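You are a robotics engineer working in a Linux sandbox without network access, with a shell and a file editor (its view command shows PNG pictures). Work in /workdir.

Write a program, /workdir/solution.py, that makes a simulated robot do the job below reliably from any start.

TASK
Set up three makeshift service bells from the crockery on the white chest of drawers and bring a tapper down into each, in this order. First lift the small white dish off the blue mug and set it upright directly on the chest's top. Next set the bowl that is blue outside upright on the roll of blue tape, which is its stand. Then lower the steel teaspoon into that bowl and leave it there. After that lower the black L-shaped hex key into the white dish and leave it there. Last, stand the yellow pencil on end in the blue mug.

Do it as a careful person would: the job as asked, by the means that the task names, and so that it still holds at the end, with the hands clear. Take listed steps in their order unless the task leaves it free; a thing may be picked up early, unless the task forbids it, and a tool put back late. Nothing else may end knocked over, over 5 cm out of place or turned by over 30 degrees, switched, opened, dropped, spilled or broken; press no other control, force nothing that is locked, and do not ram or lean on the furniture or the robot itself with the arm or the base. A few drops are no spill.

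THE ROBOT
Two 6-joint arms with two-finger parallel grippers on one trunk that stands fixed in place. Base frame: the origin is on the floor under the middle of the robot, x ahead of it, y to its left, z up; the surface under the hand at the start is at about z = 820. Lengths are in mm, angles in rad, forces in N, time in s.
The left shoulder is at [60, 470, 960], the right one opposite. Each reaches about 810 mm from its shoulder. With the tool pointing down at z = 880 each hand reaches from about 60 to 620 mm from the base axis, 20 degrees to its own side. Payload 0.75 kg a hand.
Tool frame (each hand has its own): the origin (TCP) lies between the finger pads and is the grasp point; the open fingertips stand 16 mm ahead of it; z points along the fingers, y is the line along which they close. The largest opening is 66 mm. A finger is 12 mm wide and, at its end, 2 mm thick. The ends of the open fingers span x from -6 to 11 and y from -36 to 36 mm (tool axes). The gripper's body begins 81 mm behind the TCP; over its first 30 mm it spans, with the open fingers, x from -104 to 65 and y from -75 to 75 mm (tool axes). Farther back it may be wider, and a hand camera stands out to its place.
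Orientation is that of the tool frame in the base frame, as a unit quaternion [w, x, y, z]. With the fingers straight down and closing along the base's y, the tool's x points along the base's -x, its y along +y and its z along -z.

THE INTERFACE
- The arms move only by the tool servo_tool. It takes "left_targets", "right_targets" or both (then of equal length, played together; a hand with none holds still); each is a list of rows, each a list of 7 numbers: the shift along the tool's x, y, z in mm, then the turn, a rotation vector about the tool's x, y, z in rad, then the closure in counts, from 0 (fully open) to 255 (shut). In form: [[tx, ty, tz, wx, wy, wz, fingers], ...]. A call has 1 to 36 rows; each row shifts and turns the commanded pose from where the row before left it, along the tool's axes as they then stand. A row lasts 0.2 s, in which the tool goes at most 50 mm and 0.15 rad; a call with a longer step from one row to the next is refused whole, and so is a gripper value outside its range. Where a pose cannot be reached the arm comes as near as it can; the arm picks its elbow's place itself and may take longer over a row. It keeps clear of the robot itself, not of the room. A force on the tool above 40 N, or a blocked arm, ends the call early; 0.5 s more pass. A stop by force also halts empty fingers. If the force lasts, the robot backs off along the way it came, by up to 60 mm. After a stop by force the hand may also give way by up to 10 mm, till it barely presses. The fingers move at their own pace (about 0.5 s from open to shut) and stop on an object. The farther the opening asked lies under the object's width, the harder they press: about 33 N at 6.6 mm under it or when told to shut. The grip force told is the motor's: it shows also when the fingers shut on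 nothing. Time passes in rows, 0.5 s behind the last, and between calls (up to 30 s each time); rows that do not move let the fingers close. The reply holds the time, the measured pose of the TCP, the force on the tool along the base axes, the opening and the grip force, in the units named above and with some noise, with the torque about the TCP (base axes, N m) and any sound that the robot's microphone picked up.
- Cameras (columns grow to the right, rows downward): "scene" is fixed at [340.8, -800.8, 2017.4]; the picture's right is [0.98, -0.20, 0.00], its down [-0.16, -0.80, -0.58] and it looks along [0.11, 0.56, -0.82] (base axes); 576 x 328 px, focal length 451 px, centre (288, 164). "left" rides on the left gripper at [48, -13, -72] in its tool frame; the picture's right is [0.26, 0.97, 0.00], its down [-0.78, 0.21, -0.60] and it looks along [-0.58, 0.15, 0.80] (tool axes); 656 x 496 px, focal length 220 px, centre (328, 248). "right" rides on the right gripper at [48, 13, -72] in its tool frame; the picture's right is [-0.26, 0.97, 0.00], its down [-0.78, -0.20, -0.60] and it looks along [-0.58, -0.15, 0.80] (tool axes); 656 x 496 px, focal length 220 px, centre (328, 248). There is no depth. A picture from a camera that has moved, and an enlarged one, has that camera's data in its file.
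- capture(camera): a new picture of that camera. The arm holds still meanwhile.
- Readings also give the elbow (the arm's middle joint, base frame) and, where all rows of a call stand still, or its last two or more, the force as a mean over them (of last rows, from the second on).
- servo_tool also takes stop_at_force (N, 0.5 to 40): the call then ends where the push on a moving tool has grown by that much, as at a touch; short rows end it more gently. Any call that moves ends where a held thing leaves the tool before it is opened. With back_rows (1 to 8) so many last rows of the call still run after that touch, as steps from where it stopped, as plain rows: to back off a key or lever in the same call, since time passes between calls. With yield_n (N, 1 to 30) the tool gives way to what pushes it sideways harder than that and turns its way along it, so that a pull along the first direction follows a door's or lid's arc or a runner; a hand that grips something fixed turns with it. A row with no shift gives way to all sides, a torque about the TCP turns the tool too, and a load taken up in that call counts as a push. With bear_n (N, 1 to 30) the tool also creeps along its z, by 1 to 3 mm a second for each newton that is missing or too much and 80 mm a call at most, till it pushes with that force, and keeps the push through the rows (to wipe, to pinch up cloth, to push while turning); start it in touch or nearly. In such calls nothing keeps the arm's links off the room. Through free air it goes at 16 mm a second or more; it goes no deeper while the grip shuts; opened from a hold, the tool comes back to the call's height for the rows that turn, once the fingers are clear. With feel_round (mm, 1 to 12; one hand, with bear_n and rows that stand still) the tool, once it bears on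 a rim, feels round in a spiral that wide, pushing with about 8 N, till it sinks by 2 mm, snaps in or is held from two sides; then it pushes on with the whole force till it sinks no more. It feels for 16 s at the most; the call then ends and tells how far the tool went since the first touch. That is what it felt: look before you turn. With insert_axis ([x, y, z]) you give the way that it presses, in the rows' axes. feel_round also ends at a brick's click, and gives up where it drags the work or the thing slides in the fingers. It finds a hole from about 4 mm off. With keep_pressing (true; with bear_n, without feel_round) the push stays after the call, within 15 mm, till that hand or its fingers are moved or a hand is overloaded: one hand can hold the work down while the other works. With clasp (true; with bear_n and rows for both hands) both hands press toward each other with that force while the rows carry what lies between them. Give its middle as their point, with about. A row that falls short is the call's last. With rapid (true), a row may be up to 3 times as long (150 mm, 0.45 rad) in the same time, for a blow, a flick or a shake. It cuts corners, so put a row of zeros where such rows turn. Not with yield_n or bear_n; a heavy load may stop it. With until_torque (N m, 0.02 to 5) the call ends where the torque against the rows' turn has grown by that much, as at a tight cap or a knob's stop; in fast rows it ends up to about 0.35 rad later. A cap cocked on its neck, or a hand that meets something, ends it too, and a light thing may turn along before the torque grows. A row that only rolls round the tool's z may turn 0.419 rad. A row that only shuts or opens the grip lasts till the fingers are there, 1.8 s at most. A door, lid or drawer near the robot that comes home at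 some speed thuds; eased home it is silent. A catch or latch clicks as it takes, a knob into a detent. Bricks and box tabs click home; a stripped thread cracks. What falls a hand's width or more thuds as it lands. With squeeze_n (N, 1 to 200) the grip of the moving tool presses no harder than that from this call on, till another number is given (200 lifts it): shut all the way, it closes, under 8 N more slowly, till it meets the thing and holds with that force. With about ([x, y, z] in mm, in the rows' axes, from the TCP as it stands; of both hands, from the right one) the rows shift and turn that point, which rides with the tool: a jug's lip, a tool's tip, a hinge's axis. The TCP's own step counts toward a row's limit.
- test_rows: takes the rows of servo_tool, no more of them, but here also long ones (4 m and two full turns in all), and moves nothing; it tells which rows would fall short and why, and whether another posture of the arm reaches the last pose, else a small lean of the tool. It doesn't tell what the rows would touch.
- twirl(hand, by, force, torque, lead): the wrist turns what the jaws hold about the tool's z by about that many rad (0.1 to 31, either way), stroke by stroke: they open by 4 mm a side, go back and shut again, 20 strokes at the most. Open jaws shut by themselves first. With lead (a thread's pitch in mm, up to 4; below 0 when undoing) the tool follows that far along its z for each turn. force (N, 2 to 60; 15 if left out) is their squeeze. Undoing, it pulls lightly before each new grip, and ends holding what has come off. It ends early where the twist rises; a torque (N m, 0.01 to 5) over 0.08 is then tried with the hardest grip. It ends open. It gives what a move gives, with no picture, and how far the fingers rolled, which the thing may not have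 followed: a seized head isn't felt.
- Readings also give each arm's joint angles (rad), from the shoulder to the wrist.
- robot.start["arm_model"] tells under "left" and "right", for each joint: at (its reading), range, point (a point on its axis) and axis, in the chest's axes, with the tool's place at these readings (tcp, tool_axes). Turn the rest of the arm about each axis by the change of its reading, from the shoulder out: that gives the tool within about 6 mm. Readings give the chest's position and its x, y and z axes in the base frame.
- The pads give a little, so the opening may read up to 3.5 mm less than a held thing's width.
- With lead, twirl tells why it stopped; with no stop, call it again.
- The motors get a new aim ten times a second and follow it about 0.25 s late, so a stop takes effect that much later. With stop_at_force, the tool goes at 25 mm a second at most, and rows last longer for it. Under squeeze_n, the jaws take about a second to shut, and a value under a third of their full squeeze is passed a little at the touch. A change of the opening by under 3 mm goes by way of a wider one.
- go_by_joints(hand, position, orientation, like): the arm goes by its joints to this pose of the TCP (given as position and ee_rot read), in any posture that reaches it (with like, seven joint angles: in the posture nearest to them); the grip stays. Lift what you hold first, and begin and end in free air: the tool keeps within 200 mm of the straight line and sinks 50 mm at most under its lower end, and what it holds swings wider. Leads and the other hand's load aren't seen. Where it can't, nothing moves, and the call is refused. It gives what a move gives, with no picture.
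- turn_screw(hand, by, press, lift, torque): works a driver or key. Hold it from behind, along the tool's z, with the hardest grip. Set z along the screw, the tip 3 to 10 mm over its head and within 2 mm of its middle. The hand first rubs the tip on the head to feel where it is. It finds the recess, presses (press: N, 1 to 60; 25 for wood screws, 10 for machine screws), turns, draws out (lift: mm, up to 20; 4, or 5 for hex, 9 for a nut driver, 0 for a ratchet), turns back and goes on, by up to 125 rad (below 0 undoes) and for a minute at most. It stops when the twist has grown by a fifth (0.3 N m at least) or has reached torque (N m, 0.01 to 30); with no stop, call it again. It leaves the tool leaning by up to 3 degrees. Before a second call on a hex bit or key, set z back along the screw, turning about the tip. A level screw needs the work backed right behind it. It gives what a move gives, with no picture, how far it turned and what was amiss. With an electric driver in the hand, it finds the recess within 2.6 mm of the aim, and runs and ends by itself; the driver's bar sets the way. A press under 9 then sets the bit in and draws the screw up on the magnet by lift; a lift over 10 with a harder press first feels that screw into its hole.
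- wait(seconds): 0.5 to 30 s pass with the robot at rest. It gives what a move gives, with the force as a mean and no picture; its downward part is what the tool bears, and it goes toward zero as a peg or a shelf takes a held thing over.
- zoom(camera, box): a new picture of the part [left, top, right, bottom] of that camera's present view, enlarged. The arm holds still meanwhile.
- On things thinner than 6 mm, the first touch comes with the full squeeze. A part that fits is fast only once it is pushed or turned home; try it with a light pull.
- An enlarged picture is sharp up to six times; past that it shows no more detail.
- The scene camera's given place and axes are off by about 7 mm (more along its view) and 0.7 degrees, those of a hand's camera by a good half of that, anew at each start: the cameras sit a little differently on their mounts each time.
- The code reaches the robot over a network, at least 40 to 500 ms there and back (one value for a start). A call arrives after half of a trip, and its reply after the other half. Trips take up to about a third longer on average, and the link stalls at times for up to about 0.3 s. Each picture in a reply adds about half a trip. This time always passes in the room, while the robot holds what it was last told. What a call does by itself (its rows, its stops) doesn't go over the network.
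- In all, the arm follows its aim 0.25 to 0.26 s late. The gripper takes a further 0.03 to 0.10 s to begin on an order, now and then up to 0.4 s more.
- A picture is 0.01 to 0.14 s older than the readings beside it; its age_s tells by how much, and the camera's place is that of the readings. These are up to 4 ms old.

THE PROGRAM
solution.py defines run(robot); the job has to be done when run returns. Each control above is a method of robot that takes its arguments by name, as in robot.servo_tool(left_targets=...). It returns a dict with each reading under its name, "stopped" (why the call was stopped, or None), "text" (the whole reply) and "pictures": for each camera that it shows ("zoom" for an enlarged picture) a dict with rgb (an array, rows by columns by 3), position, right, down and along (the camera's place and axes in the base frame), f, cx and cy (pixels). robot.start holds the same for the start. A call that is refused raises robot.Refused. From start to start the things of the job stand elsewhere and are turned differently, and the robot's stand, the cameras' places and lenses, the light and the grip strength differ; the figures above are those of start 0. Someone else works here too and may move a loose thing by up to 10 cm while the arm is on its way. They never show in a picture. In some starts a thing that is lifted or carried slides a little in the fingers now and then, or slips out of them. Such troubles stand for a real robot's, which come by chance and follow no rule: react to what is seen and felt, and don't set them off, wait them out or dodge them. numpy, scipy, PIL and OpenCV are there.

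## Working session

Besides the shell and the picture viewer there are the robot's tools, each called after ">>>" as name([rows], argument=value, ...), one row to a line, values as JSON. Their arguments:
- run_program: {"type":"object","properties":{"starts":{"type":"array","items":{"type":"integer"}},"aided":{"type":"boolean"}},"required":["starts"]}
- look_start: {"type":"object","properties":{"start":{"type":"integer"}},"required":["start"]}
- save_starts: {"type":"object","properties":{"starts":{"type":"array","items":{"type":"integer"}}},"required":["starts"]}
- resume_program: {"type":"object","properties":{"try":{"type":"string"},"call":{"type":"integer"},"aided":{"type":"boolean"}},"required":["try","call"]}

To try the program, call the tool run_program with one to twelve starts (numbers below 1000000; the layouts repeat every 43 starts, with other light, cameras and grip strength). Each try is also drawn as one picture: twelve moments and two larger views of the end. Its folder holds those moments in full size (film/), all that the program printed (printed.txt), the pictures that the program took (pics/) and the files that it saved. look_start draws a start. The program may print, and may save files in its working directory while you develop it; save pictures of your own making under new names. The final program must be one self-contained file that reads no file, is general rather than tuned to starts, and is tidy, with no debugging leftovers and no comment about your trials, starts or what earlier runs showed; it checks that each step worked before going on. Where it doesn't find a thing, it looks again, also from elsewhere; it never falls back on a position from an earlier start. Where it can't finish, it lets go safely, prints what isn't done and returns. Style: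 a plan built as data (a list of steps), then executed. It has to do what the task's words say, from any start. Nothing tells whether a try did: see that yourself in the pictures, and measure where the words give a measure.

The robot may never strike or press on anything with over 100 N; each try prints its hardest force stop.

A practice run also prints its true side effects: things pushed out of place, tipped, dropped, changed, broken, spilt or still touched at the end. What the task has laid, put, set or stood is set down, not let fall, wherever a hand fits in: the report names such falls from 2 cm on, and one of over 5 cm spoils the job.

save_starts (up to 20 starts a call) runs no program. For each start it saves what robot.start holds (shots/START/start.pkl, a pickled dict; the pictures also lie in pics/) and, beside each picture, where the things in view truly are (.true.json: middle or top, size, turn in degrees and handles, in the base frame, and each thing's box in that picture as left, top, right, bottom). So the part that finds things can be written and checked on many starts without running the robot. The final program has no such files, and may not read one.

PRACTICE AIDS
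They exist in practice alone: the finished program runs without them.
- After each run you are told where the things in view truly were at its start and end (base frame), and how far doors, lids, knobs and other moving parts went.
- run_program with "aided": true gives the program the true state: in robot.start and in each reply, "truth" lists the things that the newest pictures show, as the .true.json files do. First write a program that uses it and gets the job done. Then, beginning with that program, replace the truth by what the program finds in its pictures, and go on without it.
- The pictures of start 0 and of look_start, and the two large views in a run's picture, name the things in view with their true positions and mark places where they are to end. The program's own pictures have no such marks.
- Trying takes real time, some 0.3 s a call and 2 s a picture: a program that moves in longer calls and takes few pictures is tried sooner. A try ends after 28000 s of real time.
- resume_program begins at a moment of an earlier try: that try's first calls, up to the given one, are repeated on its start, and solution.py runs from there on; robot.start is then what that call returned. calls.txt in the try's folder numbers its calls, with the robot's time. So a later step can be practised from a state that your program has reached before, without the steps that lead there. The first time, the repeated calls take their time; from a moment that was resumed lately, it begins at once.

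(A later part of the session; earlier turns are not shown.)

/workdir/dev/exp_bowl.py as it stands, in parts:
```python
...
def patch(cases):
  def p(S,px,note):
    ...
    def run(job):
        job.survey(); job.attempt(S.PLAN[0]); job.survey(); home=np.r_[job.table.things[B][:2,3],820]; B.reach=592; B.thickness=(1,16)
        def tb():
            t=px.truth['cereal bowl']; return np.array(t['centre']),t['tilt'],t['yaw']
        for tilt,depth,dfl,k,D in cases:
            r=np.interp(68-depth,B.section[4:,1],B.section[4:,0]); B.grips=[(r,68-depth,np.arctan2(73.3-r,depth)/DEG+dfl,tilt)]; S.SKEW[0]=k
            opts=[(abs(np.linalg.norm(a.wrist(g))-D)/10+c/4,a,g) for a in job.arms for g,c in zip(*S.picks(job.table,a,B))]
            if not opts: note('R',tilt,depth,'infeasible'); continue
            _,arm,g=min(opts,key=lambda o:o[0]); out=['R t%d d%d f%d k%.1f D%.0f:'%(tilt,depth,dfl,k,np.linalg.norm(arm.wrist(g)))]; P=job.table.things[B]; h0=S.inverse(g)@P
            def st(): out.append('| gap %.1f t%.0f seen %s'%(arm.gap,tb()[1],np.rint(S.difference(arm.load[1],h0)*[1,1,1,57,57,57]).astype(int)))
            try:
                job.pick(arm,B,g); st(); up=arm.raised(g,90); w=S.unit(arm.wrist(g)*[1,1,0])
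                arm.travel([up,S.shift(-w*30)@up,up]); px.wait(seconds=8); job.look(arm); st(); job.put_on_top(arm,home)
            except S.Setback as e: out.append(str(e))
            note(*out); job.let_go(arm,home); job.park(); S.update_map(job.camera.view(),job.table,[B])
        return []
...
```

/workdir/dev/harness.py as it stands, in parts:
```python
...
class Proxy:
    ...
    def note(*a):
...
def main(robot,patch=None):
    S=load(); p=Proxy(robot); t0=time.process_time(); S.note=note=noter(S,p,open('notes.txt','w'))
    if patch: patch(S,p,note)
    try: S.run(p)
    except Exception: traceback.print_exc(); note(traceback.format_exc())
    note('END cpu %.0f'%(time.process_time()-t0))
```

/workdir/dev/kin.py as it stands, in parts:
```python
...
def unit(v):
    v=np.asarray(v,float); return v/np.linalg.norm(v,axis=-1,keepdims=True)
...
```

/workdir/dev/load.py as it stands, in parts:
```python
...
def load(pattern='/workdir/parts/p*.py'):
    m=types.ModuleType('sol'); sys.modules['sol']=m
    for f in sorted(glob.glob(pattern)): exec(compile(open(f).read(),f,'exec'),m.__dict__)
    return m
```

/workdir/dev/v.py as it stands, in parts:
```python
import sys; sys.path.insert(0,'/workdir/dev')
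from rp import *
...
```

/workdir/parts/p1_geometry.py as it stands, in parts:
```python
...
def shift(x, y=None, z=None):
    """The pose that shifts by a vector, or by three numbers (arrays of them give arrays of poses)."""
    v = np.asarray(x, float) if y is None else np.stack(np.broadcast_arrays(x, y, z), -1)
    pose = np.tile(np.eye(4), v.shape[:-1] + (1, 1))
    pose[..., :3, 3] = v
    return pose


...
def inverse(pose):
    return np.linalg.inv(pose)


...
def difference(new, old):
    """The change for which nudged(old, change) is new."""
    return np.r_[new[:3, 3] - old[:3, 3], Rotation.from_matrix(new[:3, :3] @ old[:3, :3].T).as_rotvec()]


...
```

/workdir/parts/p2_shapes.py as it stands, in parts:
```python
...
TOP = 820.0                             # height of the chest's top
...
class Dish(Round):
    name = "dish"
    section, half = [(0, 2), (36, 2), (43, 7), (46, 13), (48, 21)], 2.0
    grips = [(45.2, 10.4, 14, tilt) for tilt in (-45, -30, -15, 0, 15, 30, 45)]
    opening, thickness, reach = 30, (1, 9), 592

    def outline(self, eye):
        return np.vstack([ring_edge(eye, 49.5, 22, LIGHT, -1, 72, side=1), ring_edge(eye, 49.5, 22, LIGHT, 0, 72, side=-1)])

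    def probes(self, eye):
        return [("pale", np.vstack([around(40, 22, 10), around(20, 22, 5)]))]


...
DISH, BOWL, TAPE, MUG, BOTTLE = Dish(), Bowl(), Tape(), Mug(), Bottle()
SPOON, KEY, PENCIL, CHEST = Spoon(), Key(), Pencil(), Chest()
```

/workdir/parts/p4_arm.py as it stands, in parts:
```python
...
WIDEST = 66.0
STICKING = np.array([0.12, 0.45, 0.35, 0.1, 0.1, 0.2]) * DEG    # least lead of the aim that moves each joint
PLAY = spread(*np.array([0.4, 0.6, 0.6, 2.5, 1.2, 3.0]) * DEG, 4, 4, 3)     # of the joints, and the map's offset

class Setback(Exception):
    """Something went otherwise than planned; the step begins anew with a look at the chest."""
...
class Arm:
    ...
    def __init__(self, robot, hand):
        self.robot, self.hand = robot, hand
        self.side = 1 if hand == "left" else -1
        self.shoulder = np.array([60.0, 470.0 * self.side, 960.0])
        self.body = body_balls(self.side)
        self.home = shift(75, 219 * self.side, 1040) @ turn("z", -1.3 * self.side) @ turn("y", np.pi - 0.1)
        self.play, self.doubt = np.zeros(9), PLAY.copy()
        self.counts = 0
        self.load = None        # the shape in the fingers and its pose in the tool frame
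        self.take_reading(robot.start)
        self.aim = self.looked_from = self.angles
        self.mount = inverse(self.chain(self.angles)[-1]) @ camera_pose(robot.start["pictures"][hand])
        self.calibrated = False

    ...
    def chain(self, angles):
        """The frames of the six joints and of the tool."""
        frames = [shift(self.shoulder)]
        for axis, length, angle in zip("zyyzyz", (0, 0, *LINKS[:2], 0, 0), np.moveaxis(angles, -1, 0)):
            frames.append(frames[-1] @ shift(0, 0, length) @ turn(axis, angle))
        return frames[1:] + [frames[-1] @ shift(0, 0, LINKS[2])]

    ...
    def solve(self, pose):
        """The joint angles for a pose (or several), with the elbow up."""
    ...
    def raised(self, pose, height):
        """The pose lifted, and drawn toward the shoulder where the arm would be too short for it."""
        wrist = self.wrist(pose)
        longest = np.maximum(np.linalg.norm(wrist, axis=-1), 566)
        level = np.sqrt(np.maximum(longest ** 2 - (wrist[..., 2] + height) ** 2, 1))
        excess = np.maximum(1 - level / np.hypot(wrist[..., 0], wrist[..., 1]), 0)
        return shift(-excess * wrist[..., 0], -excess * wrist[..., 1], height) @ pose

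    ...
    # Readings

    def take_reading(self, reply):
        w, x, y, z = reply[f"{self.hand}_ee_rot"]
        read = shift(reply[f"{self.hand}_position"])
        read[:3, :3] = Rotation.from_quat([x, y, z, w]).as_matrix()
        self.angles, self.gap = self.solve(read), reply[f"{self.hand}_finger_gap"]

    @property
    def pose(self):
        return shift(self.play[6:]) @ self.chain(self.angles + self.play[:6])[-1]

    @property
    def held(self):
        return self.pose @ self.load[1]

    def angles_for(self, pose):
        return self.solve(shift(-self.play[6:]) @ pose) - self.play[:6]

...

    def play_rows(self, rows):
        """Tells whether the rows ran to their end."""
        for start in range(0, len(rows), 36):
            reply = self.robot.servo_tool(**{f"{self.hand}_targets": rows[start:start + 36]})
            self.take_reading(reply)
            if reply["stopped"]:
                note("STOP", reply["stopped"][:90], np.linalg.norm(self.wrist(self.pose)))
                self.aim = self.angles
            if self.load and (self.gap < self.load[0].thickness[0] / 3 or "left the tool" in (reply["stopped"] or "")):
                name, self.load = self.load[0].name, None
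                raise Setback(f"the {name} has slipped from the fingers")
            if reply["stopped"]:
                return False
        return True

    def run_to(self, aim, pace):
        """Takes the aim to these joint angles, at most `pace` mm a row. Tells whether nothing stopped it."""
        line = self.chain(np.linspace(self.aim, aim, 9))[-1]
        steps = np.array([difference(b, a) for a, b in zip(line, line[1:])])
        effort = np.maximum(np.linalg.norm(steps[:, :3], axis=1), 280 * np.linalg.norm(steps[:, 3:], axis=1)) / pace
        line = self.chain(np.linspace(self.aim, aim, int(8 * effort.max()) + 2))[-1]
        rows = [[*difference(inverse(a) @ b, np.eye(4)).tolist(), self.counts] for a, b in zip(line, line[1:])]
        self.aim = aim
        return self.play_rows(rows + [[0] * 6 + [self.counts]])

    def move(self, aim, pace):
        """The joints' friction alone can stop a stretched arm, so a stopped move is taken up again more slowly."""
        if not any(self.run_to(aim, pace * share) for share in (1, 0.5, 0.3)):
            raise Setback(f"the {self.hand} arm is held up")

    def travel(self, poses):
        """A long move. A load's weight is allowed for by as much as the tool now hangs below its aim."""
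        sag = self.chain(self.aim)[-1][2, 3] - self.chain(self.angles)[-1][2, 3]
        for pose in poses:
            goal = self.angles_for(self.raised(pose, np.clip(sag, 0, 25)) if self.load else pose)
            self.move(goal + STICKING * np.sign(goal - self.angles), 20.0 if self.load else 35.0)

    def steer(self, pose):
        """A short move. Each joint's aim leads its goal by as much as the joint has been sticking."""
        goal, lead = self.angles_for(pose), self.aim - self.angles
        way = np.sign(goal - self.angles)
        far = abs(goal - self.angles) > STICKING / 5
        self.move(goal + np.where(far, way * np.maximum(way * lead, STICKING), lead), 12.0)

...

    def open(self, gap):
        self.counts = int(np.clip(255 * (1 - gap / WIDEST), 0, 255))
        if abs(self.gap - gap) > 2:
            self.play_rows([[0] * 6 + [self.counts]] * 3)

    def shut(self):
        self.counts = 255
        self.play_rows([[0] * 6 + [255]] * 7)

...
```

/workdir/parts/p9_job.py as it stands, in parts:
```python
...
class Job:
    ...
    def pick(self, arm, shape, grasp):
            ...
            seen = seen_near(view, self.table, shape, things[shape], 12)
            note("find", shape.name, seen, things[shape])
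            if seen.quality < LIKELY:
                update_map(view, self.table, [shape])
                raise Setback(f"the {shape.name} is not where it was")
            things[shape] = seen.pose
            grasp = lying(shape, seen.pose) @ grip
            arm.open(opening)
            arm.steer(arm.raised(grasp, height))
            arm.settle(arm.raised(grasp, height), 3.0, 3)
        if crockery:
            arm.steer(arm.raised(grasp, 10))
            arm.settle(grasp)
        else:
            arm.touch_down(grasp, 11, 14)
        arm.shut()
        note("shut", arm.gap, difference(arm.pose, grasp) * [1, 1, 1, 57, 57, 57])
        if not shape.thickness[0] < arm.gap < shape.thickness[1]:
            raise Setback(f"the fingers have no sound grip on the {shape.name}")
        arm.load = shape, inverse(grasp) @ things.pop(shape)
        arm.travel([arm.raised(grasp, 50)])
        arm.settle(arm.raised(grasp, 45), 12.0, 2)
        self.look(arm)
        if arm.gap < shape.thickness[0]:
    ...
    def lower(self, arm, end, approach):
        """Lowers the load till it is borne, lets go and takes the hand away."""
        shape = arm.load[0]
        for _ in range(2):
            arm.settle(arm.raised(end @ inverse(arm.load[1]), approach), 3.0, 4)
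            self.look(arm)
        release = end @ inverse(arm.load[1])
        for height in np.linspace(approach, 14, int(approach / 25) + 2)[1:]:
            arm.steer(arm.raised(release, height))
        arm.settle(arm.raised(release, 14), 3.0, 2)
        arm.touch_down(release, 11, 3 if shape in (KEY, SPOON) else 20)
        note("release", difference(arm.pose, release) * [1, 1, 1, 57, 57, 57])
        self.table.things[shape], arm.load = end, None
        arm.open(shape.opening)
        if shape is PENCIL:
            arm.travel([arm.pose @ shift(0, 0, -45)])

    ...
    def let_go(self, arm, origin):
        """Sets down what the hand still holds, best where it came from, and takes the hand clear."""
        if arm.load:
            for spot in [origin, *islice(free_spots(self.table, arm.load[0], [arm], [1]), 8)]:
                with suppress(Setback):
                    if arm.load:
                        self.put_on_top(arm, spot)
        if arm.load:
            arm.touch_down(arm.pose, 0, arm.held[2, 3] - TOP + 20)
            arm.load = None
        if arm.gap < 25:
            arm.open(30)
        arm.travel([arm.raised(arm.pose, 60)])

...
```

```bash
cd /workdir && cat > /tmp/e1.py <<'E'
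import sys; sys.path.insert(0,'/workdir/dev'); from ed import *
f='p4_arm.py'
sub(f,'''STICKING = np.array([0.12, 0.45, 0.35, 0.1, 0.1, 0.2]) * DEG    # least lead of the aim that moves each joint
''','''STILL = np.array([0.03, 0.05, 0.07, 0.05, 0.05, 0.05]) * DEG   # a joint that near its goal is left alone
''')
sub(f,'''        self.aim = self.looked_from = self.angles
''','''        self.aim = self.looked_from = self.angles
        self.bias = np.zeros(6)  # lead of the aim over each joint in the middle of its dead band
''')
cut(f,'    def play_rows(','    def open(self','''    def play_rows(self, rows):
        """Tells whether the rows ran to their end."""
        for start in range(0, len(rows), 36):
            reply = self.robot.servo_tool(**{f"{self.hand}_targets": rows[start:start + 36]})
            self.take_reading(reply)
            if reply["stopped"]:
                note("STOP", reply["stopped"][:90], np.linalg.norm(self.wrist(self.pose)))
                self.aim = self.angles
            if self.load and (self.gap < self.load[0].thickness[0] / 3 or "left the tool" in (reply["stopped"] or "")):
                name, self.load = self.load[0].name, None
                raise Setback(f"the {name} has slipped from the fingers")
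            if reply["stopped"]:
                return False
        return True

    def sticking(self, angles):
        """Half the dead band that friction gives each joint; the shoulder's grows with the reach."""
        reach = np.hypot(*self.wrist(self.chain(angles)[-1])[:2])
        return np.array([0.1, np.interp(reach, (330, 540), (0.55, 1.1)), 0.28, 0.08, 0.08, 0.08]) * DEG

    def run_to(self, goal, pace):
        """Takes the joints straight to these angles, at most `pace` mm a row. Tells whether nothing stopped them.

        Each joint's aim keeps to that edge of its dead band where it moves toward the goal.
        Of shoulder and elbow, one that stays is drawn the same way as the other.
        """
        start = self.angles
        way = np.sign(goal - start) * (abs(goal - start) > STILL)
        way[1:3] = np.where(way[1:3] == 0, 0.6 * way[2:0:-1], way[1:3])
        first, last = (angles + self.bias + way * self.sticking(angles) for angles in (start, goal))
        aims = [self.aim]
        for aim, most in ((first, 40), (last, pace)):
            line = self.chain(np.linspace(aims[-1], aim, 9))[-1]
            steps = np.array([difference(b, a) for a, b in zip(line, line[1:])]) * [1, 1, 1, 280, 280, 280]
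            longest = np.linalg.norm(steps.reshape(-1, 3), axis=1).max()
            aims += list(np.linspace(aims[-1], aim, int(8 * longest / most) + 2)[1:])
        line = self.chain(np.array(aims))[-1]
        rows = [[*difference(inverse(a) @ b, np.eye(4)).tolist(), self.counts] for a, b in zip(line, line[1:])]
        self.aim = last
        if not self.play_rows(rows + [[0] * 6 + [self.counts]]):
            return False
        lead, moved, half = self.aim - self.angles, self.angles - start, self.sticking(self.angles)
        self.bias = np.where(abs(moved) > 3 * STILL, lead - np.sign(moved) * half,
                             np.clip(self.bias, lead - half, lead + half))
        return True

    def legs(self, goal):
        """The joint angles by which a move goes.

        Where the arm is nearly straight, the friction of a shoulder and an elbow that turn opposite ways reads
        as an overload. There they take turns, and the one that lifts the hand goes first.
        """
        start, change = self.angles, goal - self.angles
        bent = 1.05 if self.load and self.load[0] is BOWL else 0.8
        if change[1] * change[2] > 0 or (abs(change) < STILL)[1:3].any() or min(start[2], goal[2]) > bent:
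            return [goal]
        border = start + change * np.clip((bent - start[2]) / change[2], 0, 1)
        a, b = (start, border) if change[2] > 0 else (border, goal)
        middle = self.chain((a + b) / 2)
        wrist = self.chain(np.r_[(a[0] + b[0]) / 2, np.minimum(a, b)[1:]])[3]
        corner = self.solve(shift(wrist[:3, 3] - middle[3][:3, 3]) @ middle[-1])
        points = [start, a, corner, b, goal]
        return [q for before, q in zip(points, points[1:]) if not np.allclose(before, q)]

    def move(self, pose, pace):
        """Goes to the pose by the joints. Friction alone can stop the arm, so a stopped move is taken up again."""
        for share in (1, 0.6, 0.4):
            legs, before = self.legs(self.angles_for(pose)), None
            for goal in legs:
                if before is not None:
                    goal = np.where(abs(goal - before) < 1e-6, self.angles, goal)
                if not self.run_to(goal, pace * share):
                    break
                before = goal
            else:
                return
        raise Setback(f"the {self.hand} arm is held up")

    def travel(self, poses):
        for pose in poses:
            self.move(pose, 20.0 if self.load else 35.0)

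    def miss(self, pose):
        change = difference(pose, self.pose)
        return np.linalg.norm(change[:3]) + 40 * np.linalg.norm(change[3:])

    def settle(self, pose, within, tries):
        for _ in range(tries):
            if self.miss(pose) > within:
                self.move(pose, 12.0)

    def over(self, pose):
        return self.pose[2, 3] - pose[2, 3]

    def descend(self, pose, height):
        """Comes down to this height over the pose in ever shorter steps. Tells whether the way was free."""
        lefts = [self.over(pose) - height]
        while lefts[-1] > 1.2:
            if len(lefts) > 3 and lefts[-4] - lefts[-1] < min(lefts[-1], 10) / 2 or len(lefts) > 15:
                return lefts[-1] < 4
            self.move(self.raised(pose, height + max(lefts[-1] - 25, 0.3 * lefts[-1] - 1.5, 0)), 12.0)
            lefts.append(self.over(pose) - height)
        note("descend", np.array(lefts), difference(self.pose, self.raised(pose, height)) * [1, 1, 1, 57, 57, 57])
        return True

    def touch_down(self, pose, below):
        """Creeps down toward the pose and at most so far below it, till something bears the hand."""
        heights, biases = [self.over(pose)], [self.bias]
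        while heights[-1] > 1 - below:
            goal = self.angles_for(self.raised(pose, heights[-1] - 2.5))
            goal[1:3] = np.maximum(goal, self.angles)[1:3]
            stopped = not self.run_to(goal, 12.0)
            heights.append(self.over(pose))
            biases.append(self.bias)
            if stopped or len(heights) > 3 and heights[-4] - heights[-1] < 2.5:
                note("touch", np.array(heights))
                self.bias = biases[max(len(biases) - 4, 0)]
                self.run_to(self.angles + 2 * STILL * [0, 1, 1, 0, 0, 0], 12.0)
                return
        note("no touch", np.array(heights))

''')
f='p9_job.py'
cut(f,'            arm.steer(arm.raised(grasp, height))','        arm.shut()','''            arm.settle(arm.raised(grasp, height), 3.0, 3)
        if not arm.descend(grasp, 0 if crockery else 9):
            raise Setback(f"the fingers have met something over the {shape.name}")
        if not crockery:
            arm.touch_down(grasp, 14)
''')
cut(f,'        for height in np.linspace(approach, 14','        note("release"','''        if not arm.descend(release, 13):
            arm.travel([arm.raised(release, approach)])
            raise Setback(f"the {shape.name} has met something on its way down")
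        arm.touch_down(release, 3 if shape in (KEY, SPOON) else 20)
''')
sub(f,"arm.touch_down(arm.pose, 0, arm.held[2, 3] - TOP + 20)","arm.touch_down(arm.pose, arm.held[2, 3] - TOP + 20)")
f='p2_shapes.py'
sub(f,"grips = [(45.2, 10.4, 14, tilt)","grips = [(45.0, 9.8, 17, tilt)")
E
python /tmp/e1.py && grep -n "steer\|STICKING" parts/*.py; cat > solution.py <<'E'
import os, sys
os.environ['OMP_NUM_THREADS']='1'; os.environ['OPENBLAS_NUM_THREADS']='1'
sys.path.insert(0,'/workdir/dev')
import harness, exp_bowl
C=[(-45,23,2,0.3,570),(-45,23,2,0.3,590),(-30,25,2,0.3,590),(-38,24,2,0.3,585),(-55,20,2,0.4,588),(-50,21,2,0.35,580)]
def run(robot): harness.main(robot,exp_bowl.patch(C))
E
sed -i 's/B.reach=592/B.reach=597/' dev/exp_bowl.py
```

```text
parts/p1_geometry.py:3:The scene camera maps the chest's top. Each step of PLAN is then planned on that map, steered by the
```

>>> run_program(starts=[16,2], aided=true)

```text
start 16: the program ran to its end; ended at 485 s after 324 calls; force stops 49, the hardest at 40 N; side effects: none; picture: runs/016_start16/film.png
truly, at the start (base frame, mm): small dish middle [470.0, -181.0, 926.0], turned 90.0 degrees; white chest top top [511.0, 150.0, 820.0], turned -90.0 degrees; cereal bowl middle [631.0, -65.0, 854.0], turned -40.0 degrees; masking tape middle [558.0, 137.0, 832.0], turned 72.0 degrees; teaspoon middle [340.0, 8.0, 827.0], turned -150.0 degrees; hex key middle [399.0, 156.0, 822.0], turned -95.0 degrees; pencil middle [333.0, -125.0, 824.0], turned 41.0 degrees; mug middle [470.0, -163.0, 867.0], turned 90.0 degrees; lid middle [470.0, 409.0, 1030.0], turned -110.0 degrees; water bottle middle [470.0, 409.0, 926.0], turned -110.0 degrees
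truly, at the end (base frame, mm): small dish middle [627.0, -219.0, 831.0], turned 134.0 degrees; white chest top top [511.0, 150.0, 820.0], turned -90.0 degrees; cereal bowl middle [634.0, -63.0, 854.0], turned 42.0 degrees; masking tape middle [558.0, 137.0, 832.0], turned 72.0 degrees; teaspoon middle [340.0, 8.0, 827.0], turned -150.0 degrees; hex key middle [399.0, 156.0, 822.0], turned -95.0 degrees; pencil middle [333.0, -125.0, 824.0], turned 41.0 degrees; mug middle [469.0, -163.0, 867.0], turned 90.0 degrees; lid middle [470.0, 409.0, 1030.0], turned -110.0 degrees
truly, parts that move: top white chest drawer slides from 0 (shut) to 343 (open) mm: 0 at the start, 0 to 0 on the way, 0 at the end; second white chest drawer slides from 0 (shut) to 343 (open) mm: 0 at the start, 0 to 0 on the way, 0 at the end
The three bells are set up, each with its tapper.

start 2: the program ran to its end; ended at 667 s after 407 calls; force stops 8, the hardest at 40 N; side effects: none; picture: runs/016_start2/film.png
truly, at the start (base frame, mm): small dish middle [470.0, -180.0, 926.0], turned 90.0 degrees; white chest top top [511.0, 200.0, 820.0], turned -90.0 degrees; cereal bowl middle [640.0, -123.0, 854.0], turned -162.0 degrees; masking tape middle [549.0, 95.0, 832.0], turned 39.0 degrees; teaspoon middle [354.0, 32.0, 827.0], turned -174.0 degrees; hex key middle [353.0, 119.0, 822.0], turned 9.0 degrees; pencil middle [352.0, -33.0, 824.0], turned 12.0 degrees; mug middle [470.0, -162.0, 867.0], turned 90.0 degrees; lid middle [470.0, 410.0, 1030.0], turned -110.0 degrees; water bottle middle [470.0, 410.0, 926.0], turned -110.0 degrees
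truly, at the end (base frame, mm): small dish middle [363.0, -121.0, 831.0], turned 87.0 degrees; white chest top top [511.0, 200.0, 820.0], turned -90.0 degrees; cereal bowl middle [639.0, -124.0, 854.0], turned 138.0 degrees; masking tape middle [549.0, 95.0, 832.0], turned 39.0 degrees; teaspoon middle [354.0, 32.0, 827.0], turned -174.0 degrees; hex key middle [353.0, 119.0, 822.0], turned 9.0 degrees; pencil middle [352.0, -33.0, 824.0], turned 12.0 degrees; mug middle [470.0, -162.0, 867.0], turned 89.0 degrees; lid middle [470.0, 410.0, 1030.0], turned -110.0 degrees
truly, parts that move: top white chest drawer slides from 0 (shut) to 343 (open) mm: 0 at the start, 0 to 0 on the way, 0 at the end; second white chest drawer slides from 0 (shut) to 343 (open) mm: 0 at the start, 0 to 0 on the way, 0 at the end
The three bells are set up, each with its tapper.
```

```bash
cd /workdir && for s in 16 2; do grep -h " R \|Error\|STOP\|descend\|touch" runs/016_start$s/notes.txt | sed 's/stopped in.*readings//; s/  */ /g' | cut -c1-170; done
```

```text
 19 descend [25.7 5.6 0.2] [-0.3 -0.5 0.2 -0.2 0. -0.2] 
 31 descend [14.4 8.6 -0.9] [-1.4 0.3 -0.9 0. 0.3 0.1] 
 38 touch [12.1 8.6 5.9 4.2 1. 0.4 -0.6 -0.7] 
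 66 descend [22.6 2.4 2.2 0.5] [ 0.3 0.5 0.5 0. -0.2 -0.1] 
 68 STOP stopped in row 5 (right hand): the force on the tool passed its limit at 40 N (the reading 575.0374168785189 
 69 STOP stopped in row 7 (right hand): the force on the tool passed its limit at 40 N (the reading 575.4456867946758 
 70 STOP stopped in row 8 (right hand): the force on the tool passed its limit at 40 N (the reading 575.7989091329982 
 70 R t-45 d23 f2 k0.3 D575: the right arm is held up 
 71 STOP stopped in row 5 (right hand): the force on the tool passed its limit at 40 N (the reading 576.0397784856478 
 73 STOP stopped in row 4 (right hand): the force on the tool passed its limit at 40 N (the reading 576.3301691299488 
 74 STOP stopped in row 5 (right hand): the force on the tool passed its limit at 40 N (the reading 576.3027492233937 
 75 STOP stopped in row 5 (right hand): the force on the tool passed its limit at 40 N (the reading 575.6112252222557 
 76 STOP stopped in row 5 (right hand): the force on the tool passed its limit at 40 N (the reading 575.8010729601705 
 77 STOP stopped in row 5 (right hand): the force on the tool passed its limit at 40 N (the reading 575.7007201452353 
 78 STOP stopped in row 5 (right hand): the force on the tool passed its limit at 40 N (the reading 575.2738149263239 
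 79 STOP stopped in row 4 (right hand): the force on the tool passed its limit at 40 N (the reading 575.3826698722722 
 80 STOP stopped in row 5 (right hand): the force on the tool passed its limit at 40 N (the reading 574.9298302493146 
 81 STOP stopped in row 5 (right hand): the force on the tool passed its limit at 40 N (the reading 575.0648567267667 
 82 STOP stopped in row 4 (right hand): the force on the tool passed its limit at 40 N (the reading 574.5997967154206 
 83 STOP stopped in row 4 (right hand): the force on the tool passed its limit at 40 N (the reading 574.5487692855897 
 84 STOP stopped in row 5 (right hand): the force on the tool passed its limit at 40 N (the reading 574.6836747139982 
 85 STOP stopped in row 5 (right hand): the force on the tool passed its limit at 40 N (the reading 574.2177908023996 
 86 STOP stopped in row 5 (right hand): the force on the tool passed its limit at 40 N (the reading 575.2350511014215 
 87 STOP stopped in row 6 (right hand): the force on the tool passed its limit at 40 N (the reading 574.6418500966116 
 88 STOP stopped in row 5 (right hand): the force on the tool passed its limit at 40 N (the reading 575.3963909133062 
 89 STOP stopped in row 5 (right hand): the force on the tool passed its limit at 40 N (the reading 575.7027949174781 
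 90 STOP stopped in row 6 (right hand): the force on the tool passed its limit at 40 N (the reading 576.649439002796 
 91 STOP stopped in row 5 (right hand): the force on the tool passed its limit at 40 N (the reading 576.9347072075149 
 92 STOP stopped in row 4 (right hand): the force on the tool passed its limit at 40 N (the reading 576.791278759656 
 93 STOP stopped in row 5 (right hand): the force on the tool passed its limit at 40 N (the reading 576.6400038582096 
 94 STOP stopped in row 4 (right hand): the force on the tool passed its limit at 40 N (the reading 576.5913886286155 
 95 STOP stopped in row 4 (right hand): the force on the tool passed its limit at 40 N (the reading 576.791751684969 
 96 STOP stopped in row 4 (right hand): the force on the tool passed its limit at 40 N (the reading 575.6485851349754 
 97 STOP stopped in row 4 (right hand): the force on the tool passed its limit at 40 N (the reading 575.9459732251953 
 98 STOP stopped in row 4 (right hand): the force on the tool passed its limit at 40 N (the reading 575.7980486503292 
 99 STOP stopped in row 4 (right hand): the force on the tool passed its limit at 40 N (the reading 575.4488106548426 
 102 touch [0. 0.3 1.2 1.2] 
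 118 R t-45 d23 f2 k0.3 D591: the bowl is not where it was 
 139 descend [26.4 2.6 -8.6] [-1.2 -1.4 -8.6 -0.9 0.5 -0.2] 
 141 STOP stopped in row 6 (right hand): the force on the tool passed its limit at 40 N (the reading 591.2793628515724 
 159 descend [15.9 0.2] [-3.2 -0.8 0.2 -0.5 0.7 0.1] 
 167 touch [13.2 10.6 9.4 6.1 2.4 -1.3 -3.3 -3.2 -3.6] 
 169 R t-30 d25 f2 k0.3 D590: | gap 10.3 t4 seen [-4 1 -3 1 -1 0] | gap 10.3 t4 seen [-3 0 -3 2 -1 -1] 
 192 descend [23.1 4.2 -0.3] [ 0.6 0.1 -0.3 -0.1 -0.2 -0. ] 
 194 STOP stopped in row 5 (right hand): the force on the tool passed its limit at 40 N (the reading 576.1467141568073 
 195 STOP stopped in row 6 (right hand): the force on the tool passed its limit at 40 N (the reading 575.6673095966026 
 196 STOP stopped in row 8 (right hand): the force on the tool passed its limit at 40 N (the reading 576.0083299380923 
 196 R t-38 d24 f2 k0.3 D577: the right arm is held up 
 197 STOP stopped in row 5 (right hand): the force on the tool passed its limit at 40 N (the reading 576.0761128019833 
 198 STOP stopped in row 6 (right hand): the force on the tool passed its limit at 40 N (the reading 576.003645882523 
 199 STOP stopped in row 7 (right hand): the force on the tool passed its limit at 40 N (the reading 575.1398217372629 
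 200 STOP stopped in row 6 (right hand): the force on the tool passed its limit at 40 N (the reading 574.3714737267355 
 212 descend [14.1 8.7 0.5] [ 0.5 -0.4 0.5 -0. -0. -0.1] 
 220 touch [13.5 11.8 8.7 6.1 2.8 0.7 -0.5 -0.7 -0.7] 
 242 descend [24.9 5.5 1.1] [-0.3 0.1 1.1 -0. 0.2 0.2] 
 244 STOP stopped in row 5 (right hand): the force on the tool passed its limit at 40 N (the reading 588.2120099537565 
 245 STOP stopped in row 6 (right hand): the force on the tool passed its limit at 40 N (the reading 584.5236702883631 
 250 STOP stopped in row 5 (right hand): the force on the tool passed its limit at 40 N (the reading 589.2871862316911 
 251 STOP stopped in row 6 (right hand): the force on the tool passed its limit at 40 N (the reading 589.4473301744299 
 252 STOP stopped in row 6 (right hand): the force on the tool passed its limit at 40 N (the reading 588.9265664143081 
 252 R t-55 d20 f2 k0.4 D588: | gap 9.6 t2 seen [0 0 0 0 0 0] the right arm is held up 
 261 descend [19. 15. -2.] [-1.1 -0.1 -2. -0.4 0.3 0.1] 
 269 touch [11. 12.1 8.3 6.4 3.4 -0.1 -0.3 -1.2 -1.5] 
 289 descend [25.9 5.9 0.2] [-0.4 0.1 0.2 0.3 -0. 0. ] 
 291 STOP stopped in row 5 (right hand): the force on the tool passed its limit at 40 N (the reading 568.0952861616128 
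 292 STOP stopped in row 6 (right hand): the force on the tool passed its limit at 40 N (the reading 565.5307829323685 
 296 STOP stopped in row 5 (right hand): the force on the tool passed its limit at 40 N (the reading 567.871452544644 
 297 STOP stopped in row 6 (right hand): the force on the tool passed its limit at 40 N (the reading 567.8609851500048 
 298 STOP stopped in row 9 (right hand): the force on the tool passed its limit at 40 N (the reading 568.379238195866 
 298 R t-50 d21 f2 k0.3 D569: | gap 9.0 t3 seen [-2 3 2 -1 -2 1] the right arm is held up 
 306 descend [17.8 0. ] [-1.9 -0.3 0. -0.2 0.6 -0.1] 
 313 touch [13. 9.3 6.4 4.1 2.8 1.8 1. 0.5] 
 17 descend [24.8 7.6 -0.5] [-0.3 0.2 -0.5 -0.1 -0.3 -0.1] 
 30 descend [15.8 8.1 2.6 -2.1] [ 0.3 0.7 -2.1 -0.2 0.1 -0.1] 
 37 touch [10.9 9.1 7.1 5.6 3.5 1.2 1.1 1.1] 
 63 descend [27.2 5.6 -2.8] [-1.4 0.6 -2.8 0.3 0.5 0.5] 
 65 STOP stopped in row 5 (right hand): the force on the tool passed its limit at 40 N (the reading 572.9483004171218 
 86 descend [16.1 10.6 -2. ] [-1.3 -1. -2. -0.4 0.5 -0.2] 
 92 touch [11. 8.2 4.2 2.6 2.3 1.2 1.3] 
 94 R t-45 d23 f2 k0.3 D572: | gap 10.2 t1 seen [-3 1 -4 -2 -1 0] | gap 10.4 t1 seen [-2 1 -4 -2 -1 -1] 
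 117 descend [23.1 6.4 5.3 -5.5] [-0.1 -1. -5.5 -0.3 0.3 -0.1] 
 119 STOP stopped in row 5 (right hand): the force on the tool passed its limit at 40 N (the reading 583.9051279545373 
 124 STOP stopped in row 4 (right hand): the force on the tool passed its limit at 40 N (the reading 584.3265400753426 
 138 STOP stopped in row 3 (right hand): the force on the tool passed its limit at 40 N (the reading 584.1424147435293 
 139 STOP stopped in row 4 (right hand): the force on the tool passed its limit at 40 N (the reading 583.3167766439143 
 144 descend [16.4 13.2 -1. ] [ 0.1 0.5 -1. -0. 0. -0.1] 
 152 touch [12. 9.1 8.8 6.5 5.1 1.6 1.6 1. 0.3] 
 154 R t-45 d23 f2 k0.3 D584: | gap 10.6 t2 seen [-4 -2 -5 2 -2 0] | gap 10.6 t2 seen [-2 -2 -6 2 -1 1] 
 184 descend [ 22.6 9.6 1.9 7. 3.4 -13.5] [ -3. -0.8 -13.5 -0.6 1.4 0.1] 
 211 descend [15.8 3.4 0.1] [-1.6 -1.1 0.1 -0.3 0.3 0.2] 
 217 touch [13.1 4.7 4.1 0.1 -0.1 -0.4 -1.5] 
 219 R t-30 d25 f2 k0.3 D588: | gap 9.9 t9 seen [0 0 0 0 0 0] | gap 9.9 t8 seen [0 0 0 0 0 0] 
 250 descend [23.5 17.3 5.7 8. 7.8 1.8 -1.3] [-0.9 -0.1 -1.3 0. 0.1 0. ] 
 274 descend [19.7 14.7 4.6 -0.2] [ 0. -0.1 -0.2 0. -0. 0. ] 
 280 touch [12.8 11.4 5.9 1. 0.2 -0.6 -0.7] 
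 282 R t-38 d24 f2 k0.3 D587: | gap 9.9 t2 seen [ 2 0 -3 0 0 2] | gap 9.9 t1 seen [ 2 0 -2 0 0 2] 
 304 descend [26.7 24. 6.1 0.1] [-0.7 -0.4 0.1 -0.3 0.3 0. ] 
 325 descend [19.5 4.4 0. ] [-0.3 1. 0. -0. -0.1 0. ] 
 332 touch [13. 10.8 9.2 4.9 -1.6 -1.8 -1.6 -1.5] 
 334 R t-55 d20 f2 k0.4 D586: | gap 9.2 t4 seen [0 0 0 0 0 0] | gap 9.2 t3 seen [0 0 0 0 0 0] 
 361 descend [27.4 1.6 2.3 1.1] [ 0. 0.1 1.1 -0. 0.1 0.1] 
 363 STOP stopped in row 5 (right hand): the force on the tool passed its limit at 40 N (the reading 586.5479824362592 
 367 STOP stopped in row 4 (right hand): the force on the tool passed its limit at 40 N (the reading 584.5912837753272 
 376 STOP stopped in row 4 (right hand): the force on the tool passed its limit at 40 N (the reading 584.2955711811268 
 391 descend [19.6 13.6 1. ] [ 0.8 0.8 1. 0.2 0.3 -0. ] 
 398 touch [14. 9.2 6.1 4.3 2.7 2.5 1.8 1.2] 
 400 R t-50 d21 f2 k0.3 D584: | gap 9.2 t2 seen [-1 2 1 -1 -1 1] | gap 9.2 t2 seen [ 0 2 0 -1 0 1] 
```

```bash
cd /workdir && cat > /tmp/ja3.py <<'E'
import sys; sys.path.insert(0,'/tmp')
from ld import *
np.set_printoptions(precision=2,suppress=True,linewidth=220,floatmode='fixed')
for a in sys.argv[2:]:
  lo,hi=map(int,a.split('-'))
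  for x in rows(sys.argv[1]):
    if lo<=x['n']<=hi: print(x['n'],x['rows'],'z%.1f D%.0f'%(x['z'],x['D']),'dq',((x['q']-x['q0'])*57.3)[[0,1,2,4]],'lead',((x['aim']-x['q'])*57.3)[[0,1,2,4]],'F%.0f'%np.linalg.norm(x['F']),'STOP'*x['stop'])
E
python /tmp/ja3.py 016_start2 112-118 176-185; echo;  python /tmp/ja3.py 016_start16 135-140
```

```text
112 4 z897.5 D586 dq [-0.01  1.80 -0.03 -0.79] lead [-0.07 -0.73  3.50 -1.99] F12 
113 4 z880.9 D584 dq [-0.11  1.27  1.12 -2.69] lead [-0.05 -0.45  3.00 -1.40] F5 
114 3 z878.4 D584 dq [ 0.00  0.27 -0.15  0.24] lead [ 0.05 -2.48  2.10 -0.87] F7 
115 3 z879.8 D584 dq [-0.03 -0.15 -0.05  0.15] lead [ 0.09 -1.82  2.59 -1.15] F3 
116 3 z881.4 D585 dq [-0.02  0.07 -0.40  0.21] lead [ 0.08 -1.45  2.20 -1.07] F17 
117 3 z869.2 D585 dq [ 0.02  1.07  0.14 -0.47] lead [ 0.18 -0.07  2.51 -1.20] F5 
118 7 z868.5 D584 dq [ 0.05 -0.01  0.27 -0.22] lead [ 0.14 -0.06  2.23 -0.98] F7 
176 3 z906.3 D593 dq [-0.04  0.89 -0.20 -0.04] lead [-0.07  0.05  1.51 -1.16] F32 
177 4 z893.3 D592 dq [-0.02  0.77  0.97 -2.45] lead [ 0.06  0.69  1.12 -0.72] F6 
178 3 z894.2 D592 dq [ 0.13 -0.10  0.02 -0.17] lead [-0.09 -0.98  0.15  0.25] F13 
179 3 z885.8 D592 dq [-0.20  0.95 -0.11  0.99] lead [-0.20  0.86  0.72 -0.29] F6 
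180 3 z891.0 D593 dq [ 0.01  0.25 -1.48  0.23] lead [ 0.04 -1.16  1.35 -0.83] F16 
181 3 z890.6 D593 dq [ 0.08 -0.12  0.20 -1.25] lead [ 0.04 -2.09  1.43 -0.78] F36 
182 3 z887.1 D592 dq [ 0.00 -0.19  1.06  0.04] lead [-0.06 -0.86  1.83 -0.40] F16 
183 3 z887.6 D592 dq [ 0.01 -0.02 -0.06  0.17] lead [-0.07 -0.40  1.27 -0.30] F21 
184 3 z870.5 D592 dq [0.03 1.57 0.13 0.23] lead [-0.09  0.15  1.58 -0.61] F22 
185 7 z872.0 D592 dq [ 0.01  0.11 -0.33  0.03] lead [-0.10  0.04  1.91 -0.65] F14 

135 3 z926.7 D580 dq [ 0.01  0.05 -0.50  0.31] lead [-0.00 -0.60 -1.13  0.54] F11 
136 4 z912.2 D581 dq [ 0.01  1.60 -0.45 -0.86] lead [ 0.10  1.31 -0.24  0.25] F5 
137 4 z888.2 D581 dq [ 0.03  2.24  0.28 -1.22] lead [ 0.15  1.04  0.19 -0.20] F8 
138 3 z893.8 D581 dq [ 0.02 -0.22 -0.47 -0.41] lead [ 0.06 -0.49 -0.05 -0.07] F17 
139 3 z876.9 D581 dq [ 0.09  1.55  0.12 -0.22] lead [ 0.10  0.76  0.28 -0.41] F22 
140 7 z877.6 D581 dq [ 0.21 -0.05  0.07 -0.33] lead [-0.11  0.81  0.21 -0.08] F11 
```

```bash
cd /workdir && cat > /tmp/e2.py <<'E'
import sys; sys.path.insert(0,'/workdir/dev'); from ed import *
f='p4_arm.py'
sub(f,'''        self.take_reading(robot.start)
        self.aim =''','''        w, x, y, z = robot.start[f"{hand}_ee_rot"]
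        read = shift(robot.start[f"{hand}_position"])
        read[:3, :3] = Rotation.from_quat([x, y, z, w]).as_matrix()
        self.zeros = self.solve(read) - self.joint_readings(robot.start)
        self.take_reading(robot.start)
        self.aim =''')
cut(f,'    def take_reading(','    @property','''    def joint_readings(self, reply):
        """The readings of the six joints that move, with the same sense of turn for both arms."""
        return np.delete(reply[f"{self.hand}_joint angles"], 2) * [-self.side, 1, 1, -self.side, 1, -self.side]

    def take_reading(self, reply):
        self.angles, self.gap = self.zeros + self.joint_readings(reply), reply[f"{self.hand}_finger_gap"]

''')
sub(f,'''        way[1:3] = np.where(way[1:3] == 0, 0.6 * way[2:0:-1], way[1:3])
''','''        way[1:3] = way[1] or 0.6 * way[2], way[2] or (2.5 if way[1] < 0 else 0.6) * way[1]
''')
sub(f,'''        self.bias = np.where(abs(moved) > 3 * STILL, lead - np.sign(moved) * half,
                             np.clip(self.bias, lead - half, lead + half))
''','''        self.bias = np.where(moved * np.sign(way) > 4 * STILL, lead - np.sign(way) * half,
                             np.clip(self.bias, lead - half, lead + half))
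''')
sub(f,"STILL = np.array([0.03, 0.05, 0.07, 0.05, 0.05, 0.05]) * DEG   #","STILL = np.array([0.03, 0.07, 0.07, 0.05, 0.05, 0.05]) * DEG    #")
cut(f,'    def legs(','        border =','''    def legs(self, pose):
        """The joint angles by which a move to the pose goes.

        Where the arm is nearly straight, the friction of a shoulder and an elbow that turn opposite ways reads
        as an overload. There they take turns, and the one that lifts the hand goes first.
        """
        start, goal = self.angles, self.angles_for(pose)
        change = goal - start
        bent = 1.05 if self.load and self.load[0] is BOWL else 0.8
        if change[1] * change[2] > 0 or abs(change[1]) < STILL[1]:
            return [goal]
        further = np.linalg.norm(self.wrist(pose)) - np.linalg.norm(self.wrist(self.pose))
        if abs(further) < 1:
            goal = self.angles_for(shift(-further * unit(self.wrist(pose))) @ pose)
            goal[2] = start[2]
        if abs(further) < 1 or min(start[2], goal[2]) > bent:
            return [goal]
''')
sub(f,"legs, before = self.legs(self.angles_for(pose)), None","legs, before = self.legs(pose), None")
E
python /tmp/e2.py; sed -i 's/^C=.*/C=[(-45,23,2,0.3,570),(-45,23,2,0.3,590),(-30,25,2,0.3,590),(-55,20,2,0.4,588),(-50,21,2,0.35,560)]/' solution.py
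cat > dev/rs.py <<'E'
import sys,re,glob,itertools
for d in sorted(glob.glob('/workdir/runs/%s_start*'%sys.argv[1])):
    print('==',d[14:]); o=[]
    for l in open(d+'/notes.txt'):
        w=l.split()
        if len(w)<2: continue
        if w[1]=='STOP': o.append('S%s:%s'%(w[0],w[-1][:3]))
        elif w[1]=='descend': o.append('d'+re.sub(r'\s+',' ',l.split('descend')[1].split(']')[0]).replace('[ ','[').strip()+']')
        elif w[1]=='touch': o.append('t'+str([round(float(x)) for x in l.split('[')[1].split(']')[0].split()]).replace(',',''))
        elif w[1]=='R' or 'Error' in l: print(' '.join(o)); print('  ',l.strip()); o=[]
    print(' '.join(o))
E
```

```text
(no output)
```

>>> run_program(starts=[16,2], aided=true)

```text
start 16: the program ran to its end; ended at 457 s after 287 calls; force stops 11, the hardest at 40 N; side effects: none; picture: runs/017_start16/film.png
truly, at the start (base frame, mm): small dish middle [470.0, -181.0, 926.0], turned 90.0 degrees; white chest top top [511.0, 150.0, 820.0], turned -90.0 degrees; cereal bowl middle [631.0, -65.0, 854.0], turned -40.0 degrees; masking tape middle [558.0, 137.0, 832.0], turned 72.0 degrees; teaspoon middle [340.0, 8.0, 827.0], turned -150.0 degrees; hex key middle [399.0, 156.0, 822.0], turned -95.0 degrees; pencil middle [333.0, -125.0, 824.0], turned 41.0 degrees; mug middle [470.0, -163.0, 867.0], turned 90.0 degrees; lid middle [470.0, 409.0, 1030.0], turned -110.0 degrees; water bottle middle [470.0, 409.0, 926.0], turned -110.0 degrees
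truly, at the end (base frame, mm): small dish middle [627.0, -216.0, 831.0], turned 134.0 degrees; white chest top top [511.0, 150.0, 820.0], turned -90.0 degrees; cereal bowl middle [619.0, 495.0, 854.0], turned 147.0 degrees; masking tape middle [588.0, 178.0, 832.0], turned 71.0 degrees; teaspoon middle [340.0, 8.0, 827.0], turned -150.0 degrees; hex key middle [399.0, 156.0, 822.0], turned -95.0 degrees; pencil middle [333.0, -125.0, 824.0], turned 41.0 degrees; mug middle [470.0, -163.0, 867.0], turned 90.0 degrees; lid middle [470.0, 409.0, 1030.0], turned -110.0 degrees
truly, parts that move: top white chest drawer slides from 0 (shut) to 343 (open) mm: 0 at the start, 0 to 0 on the way, 0 at the end; second white chest drawer slides from 0 (shut) to 343 (open) mm: 0 at the start, 0 to 0 on the way, 0 at the end
The three bells are set up, each with its tapper.

start 2: the program ran to its end; ended at 502 s after 306 calls; force stops 21, the hardest at 40 N; side effects: none; picture: runs/017_start2/film.png
truly, at the start (base frame, mm): small dish middle [470.0, -180.0, 926.0], turned 90.0 degrees; white chest top top [511.0, 200.0, 820.0], turned -90.0 degrees; cereal bowl middle [640.0, -123.0, 854.0], turned -162.0 degrees; masking tape middle [549.0, 95.0, 832.0], turned 39.0 degrees; teaspoon middle [354.0, 32.0, 827.0], turned -174.0 degrees; hex key middle [353.0, 119.0, 822.0], turned 9.0 degrees; pencil middle [352.0, -33.0, 824.0], turned 12.0 degrees; mug middle [470.0, -162.0, 867.0], turned 90.0 degrees; lid middle [470.0, 410.0, 1030.0], turned -110.0 degrees; water bottle middle [470.0, 410.0, 926.0], turned -110.0 degrees
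truly, at the end (base frame, mm): small dish middle [365.0, -120.0, 831.0], turned 87.0 degrees; white chest top top [511.0, 200.0, 820.0], turned -90.0 degrees; cereal bowl middle [578.0, -67.0, 854.0], turned 27.0 degrees; masking tape middle [549.0, 95.0, 832.0], turned 39.0 degrees; teaspoon middle [354.0, 32.0, 827.0], turned -174.0 degrees; hex key middle [353.0, 119.0, 822.0], turned 9.0 degrees; pencil middle [352.0, -33.0, 824.0], turned 12.0 degrees; mug middle [470.0, -162.0, 867.0], turned 89.0 degrees; lid middle [470.0, 410.0, 1030.0], turned -110.0 degrees
truly, parts that move: top white chest drawer slides from 0 (shut) to 343 (open) mm: 0 at the start, 0 to 0 on the way, 0 at the end; second white chest drawer slides from 0 (shut) to 343 (open) mm: 0 at the start, 0 to 0 on the way, 0 at the end
The three bells are set up, each with its tapper.
```

```bash
cd /workdir && python dev/rs.py 017
```

```text
== 017_start16
d[26.2 4.8 0.4] d[16.6 6.4 0.3] t[13 9 5 3 1 0 0 0] d[25.7 5.8 -0.6] S63:575 S64:576 S65:576
   65 R t-45 d23 f2 k0.3 D575: the right arm is held up
S66:576 S67:577 S68:578 S69:578 S70:578 S71:578 S72:578 S73:577 d[15.5 15. 3. -1.6] t[11 11 7 5 2 2 2 2] d[23.4 3.1 3.4 -4.8]
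   127 R t-45 d23 f2 k0.3 D589: | gap 10.2 t1 seen [-4  2 -1 -1 -1  1] | gap 10.2 t2 seen [-4  2  0  0 -2  1] the bowl can't be set down as it is held
d[15.6 1.7 1.4 -1.7] t[11 11 8 4 3 2 0 0 0] d[26.4 4.5 0.6]
   179 R t-30 d25 f2 k0.3 D549: | gap 10.2 t2 seen [ 3 -2  1  2  0 -2] | gap 10.2 t3 seen [ 2 -2  2  3  0 -2] the bowl can't be set down as it is held
d[17.5 5. -3.1] t[10 6 3 3 1 1] d[26.5 6.1 -2.4]
   223 R t-55 d20 f2 k0.4 D519: | gap 10.7 t3 seen [0 0 0 0 0 0] | gap 10.9 t4 seen [0 0 0 0 0 0] the bowl can't be set down as it is held
d[16.8 3.6 0.4] t[13 10 4 -2 -2 -2 -2] d[23.8 5.9 -0.9]
   265 R t-50 d21 f2 k0.3 D535: | gap 9.9 t3 seen [-3  3 -1 -2 -1  2] | gap 9.9 t2 seen [-1  0  0  0  1  1] the bowl can't be set down as it is held
d[17.4 4. -0.7] t[12 9 3 2 0 0 0]
== 017_start2
d[25.2 8.1 -2.2] d[12. 4.6 2.3 -0.9] t[12 10 7 4 1 -1 -4 -4 -7 -8 -8 -9] d[24.4 4.6 0.2] d[18.4 3.2 1.4 -1.] t[12 10 6 2 1 2 2]
   92 R t-45 d23 f2 k0.3 D572: | gap 9.6 t1 seen [-1  2 -4 -2  0  0] | gap 9.7 t1 seen [ 1  1 -5 -2  0 -1]
d[24.1 9.1 2.7 -2.4] S115:589 S116:588 S117:588
   117 R t-45 d23 f2 k0.3 D586: the right arm is held up
S118:588 S119:589 S120:589 S121:588 S122:589 d[15.5 -0.8] t[12 9 8 8 5 4 -1 -2 -3 -3] d[24.1 6. 0.6] d[15.8 5.5 -0.6] t[12 9 4 0 -1 -2 -3 -3]
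   194 R t-30 d25 f2 k0.3 D582: | gap 9.5 t3 seen [ 2  1  2 -2  0  2] | gap 9.5 t3 seen [ 2  1  2 -2  0  2]
d[26.4 7.9 -0.6] d[17.9 4.2 -2.2] t[11 9 6 0 -2 -2 -2 -6 -7 -6 -6]
   243 R t-55 d20 f2 k0.4 D585: | gap 9.4 t8 seen [ 0  6  7 -3 -4  4] | gap 9.4 t8 seen [ 0  7  7 -3 -3  3]
d[26.7 4.9 -1.5] S269:566 S270:565 S271:563
   271 R t-50 d21 f2 k0.3 D567: the right arm is held up
S272:562 S273:560 S274:560 S275:559 S276:558 S277:556 S278:555 S279:554 S280:554 S281:554 d[18.3 5.3 -0.8] t[12 9 4 1 0 -5 -5 -7 -7]
```

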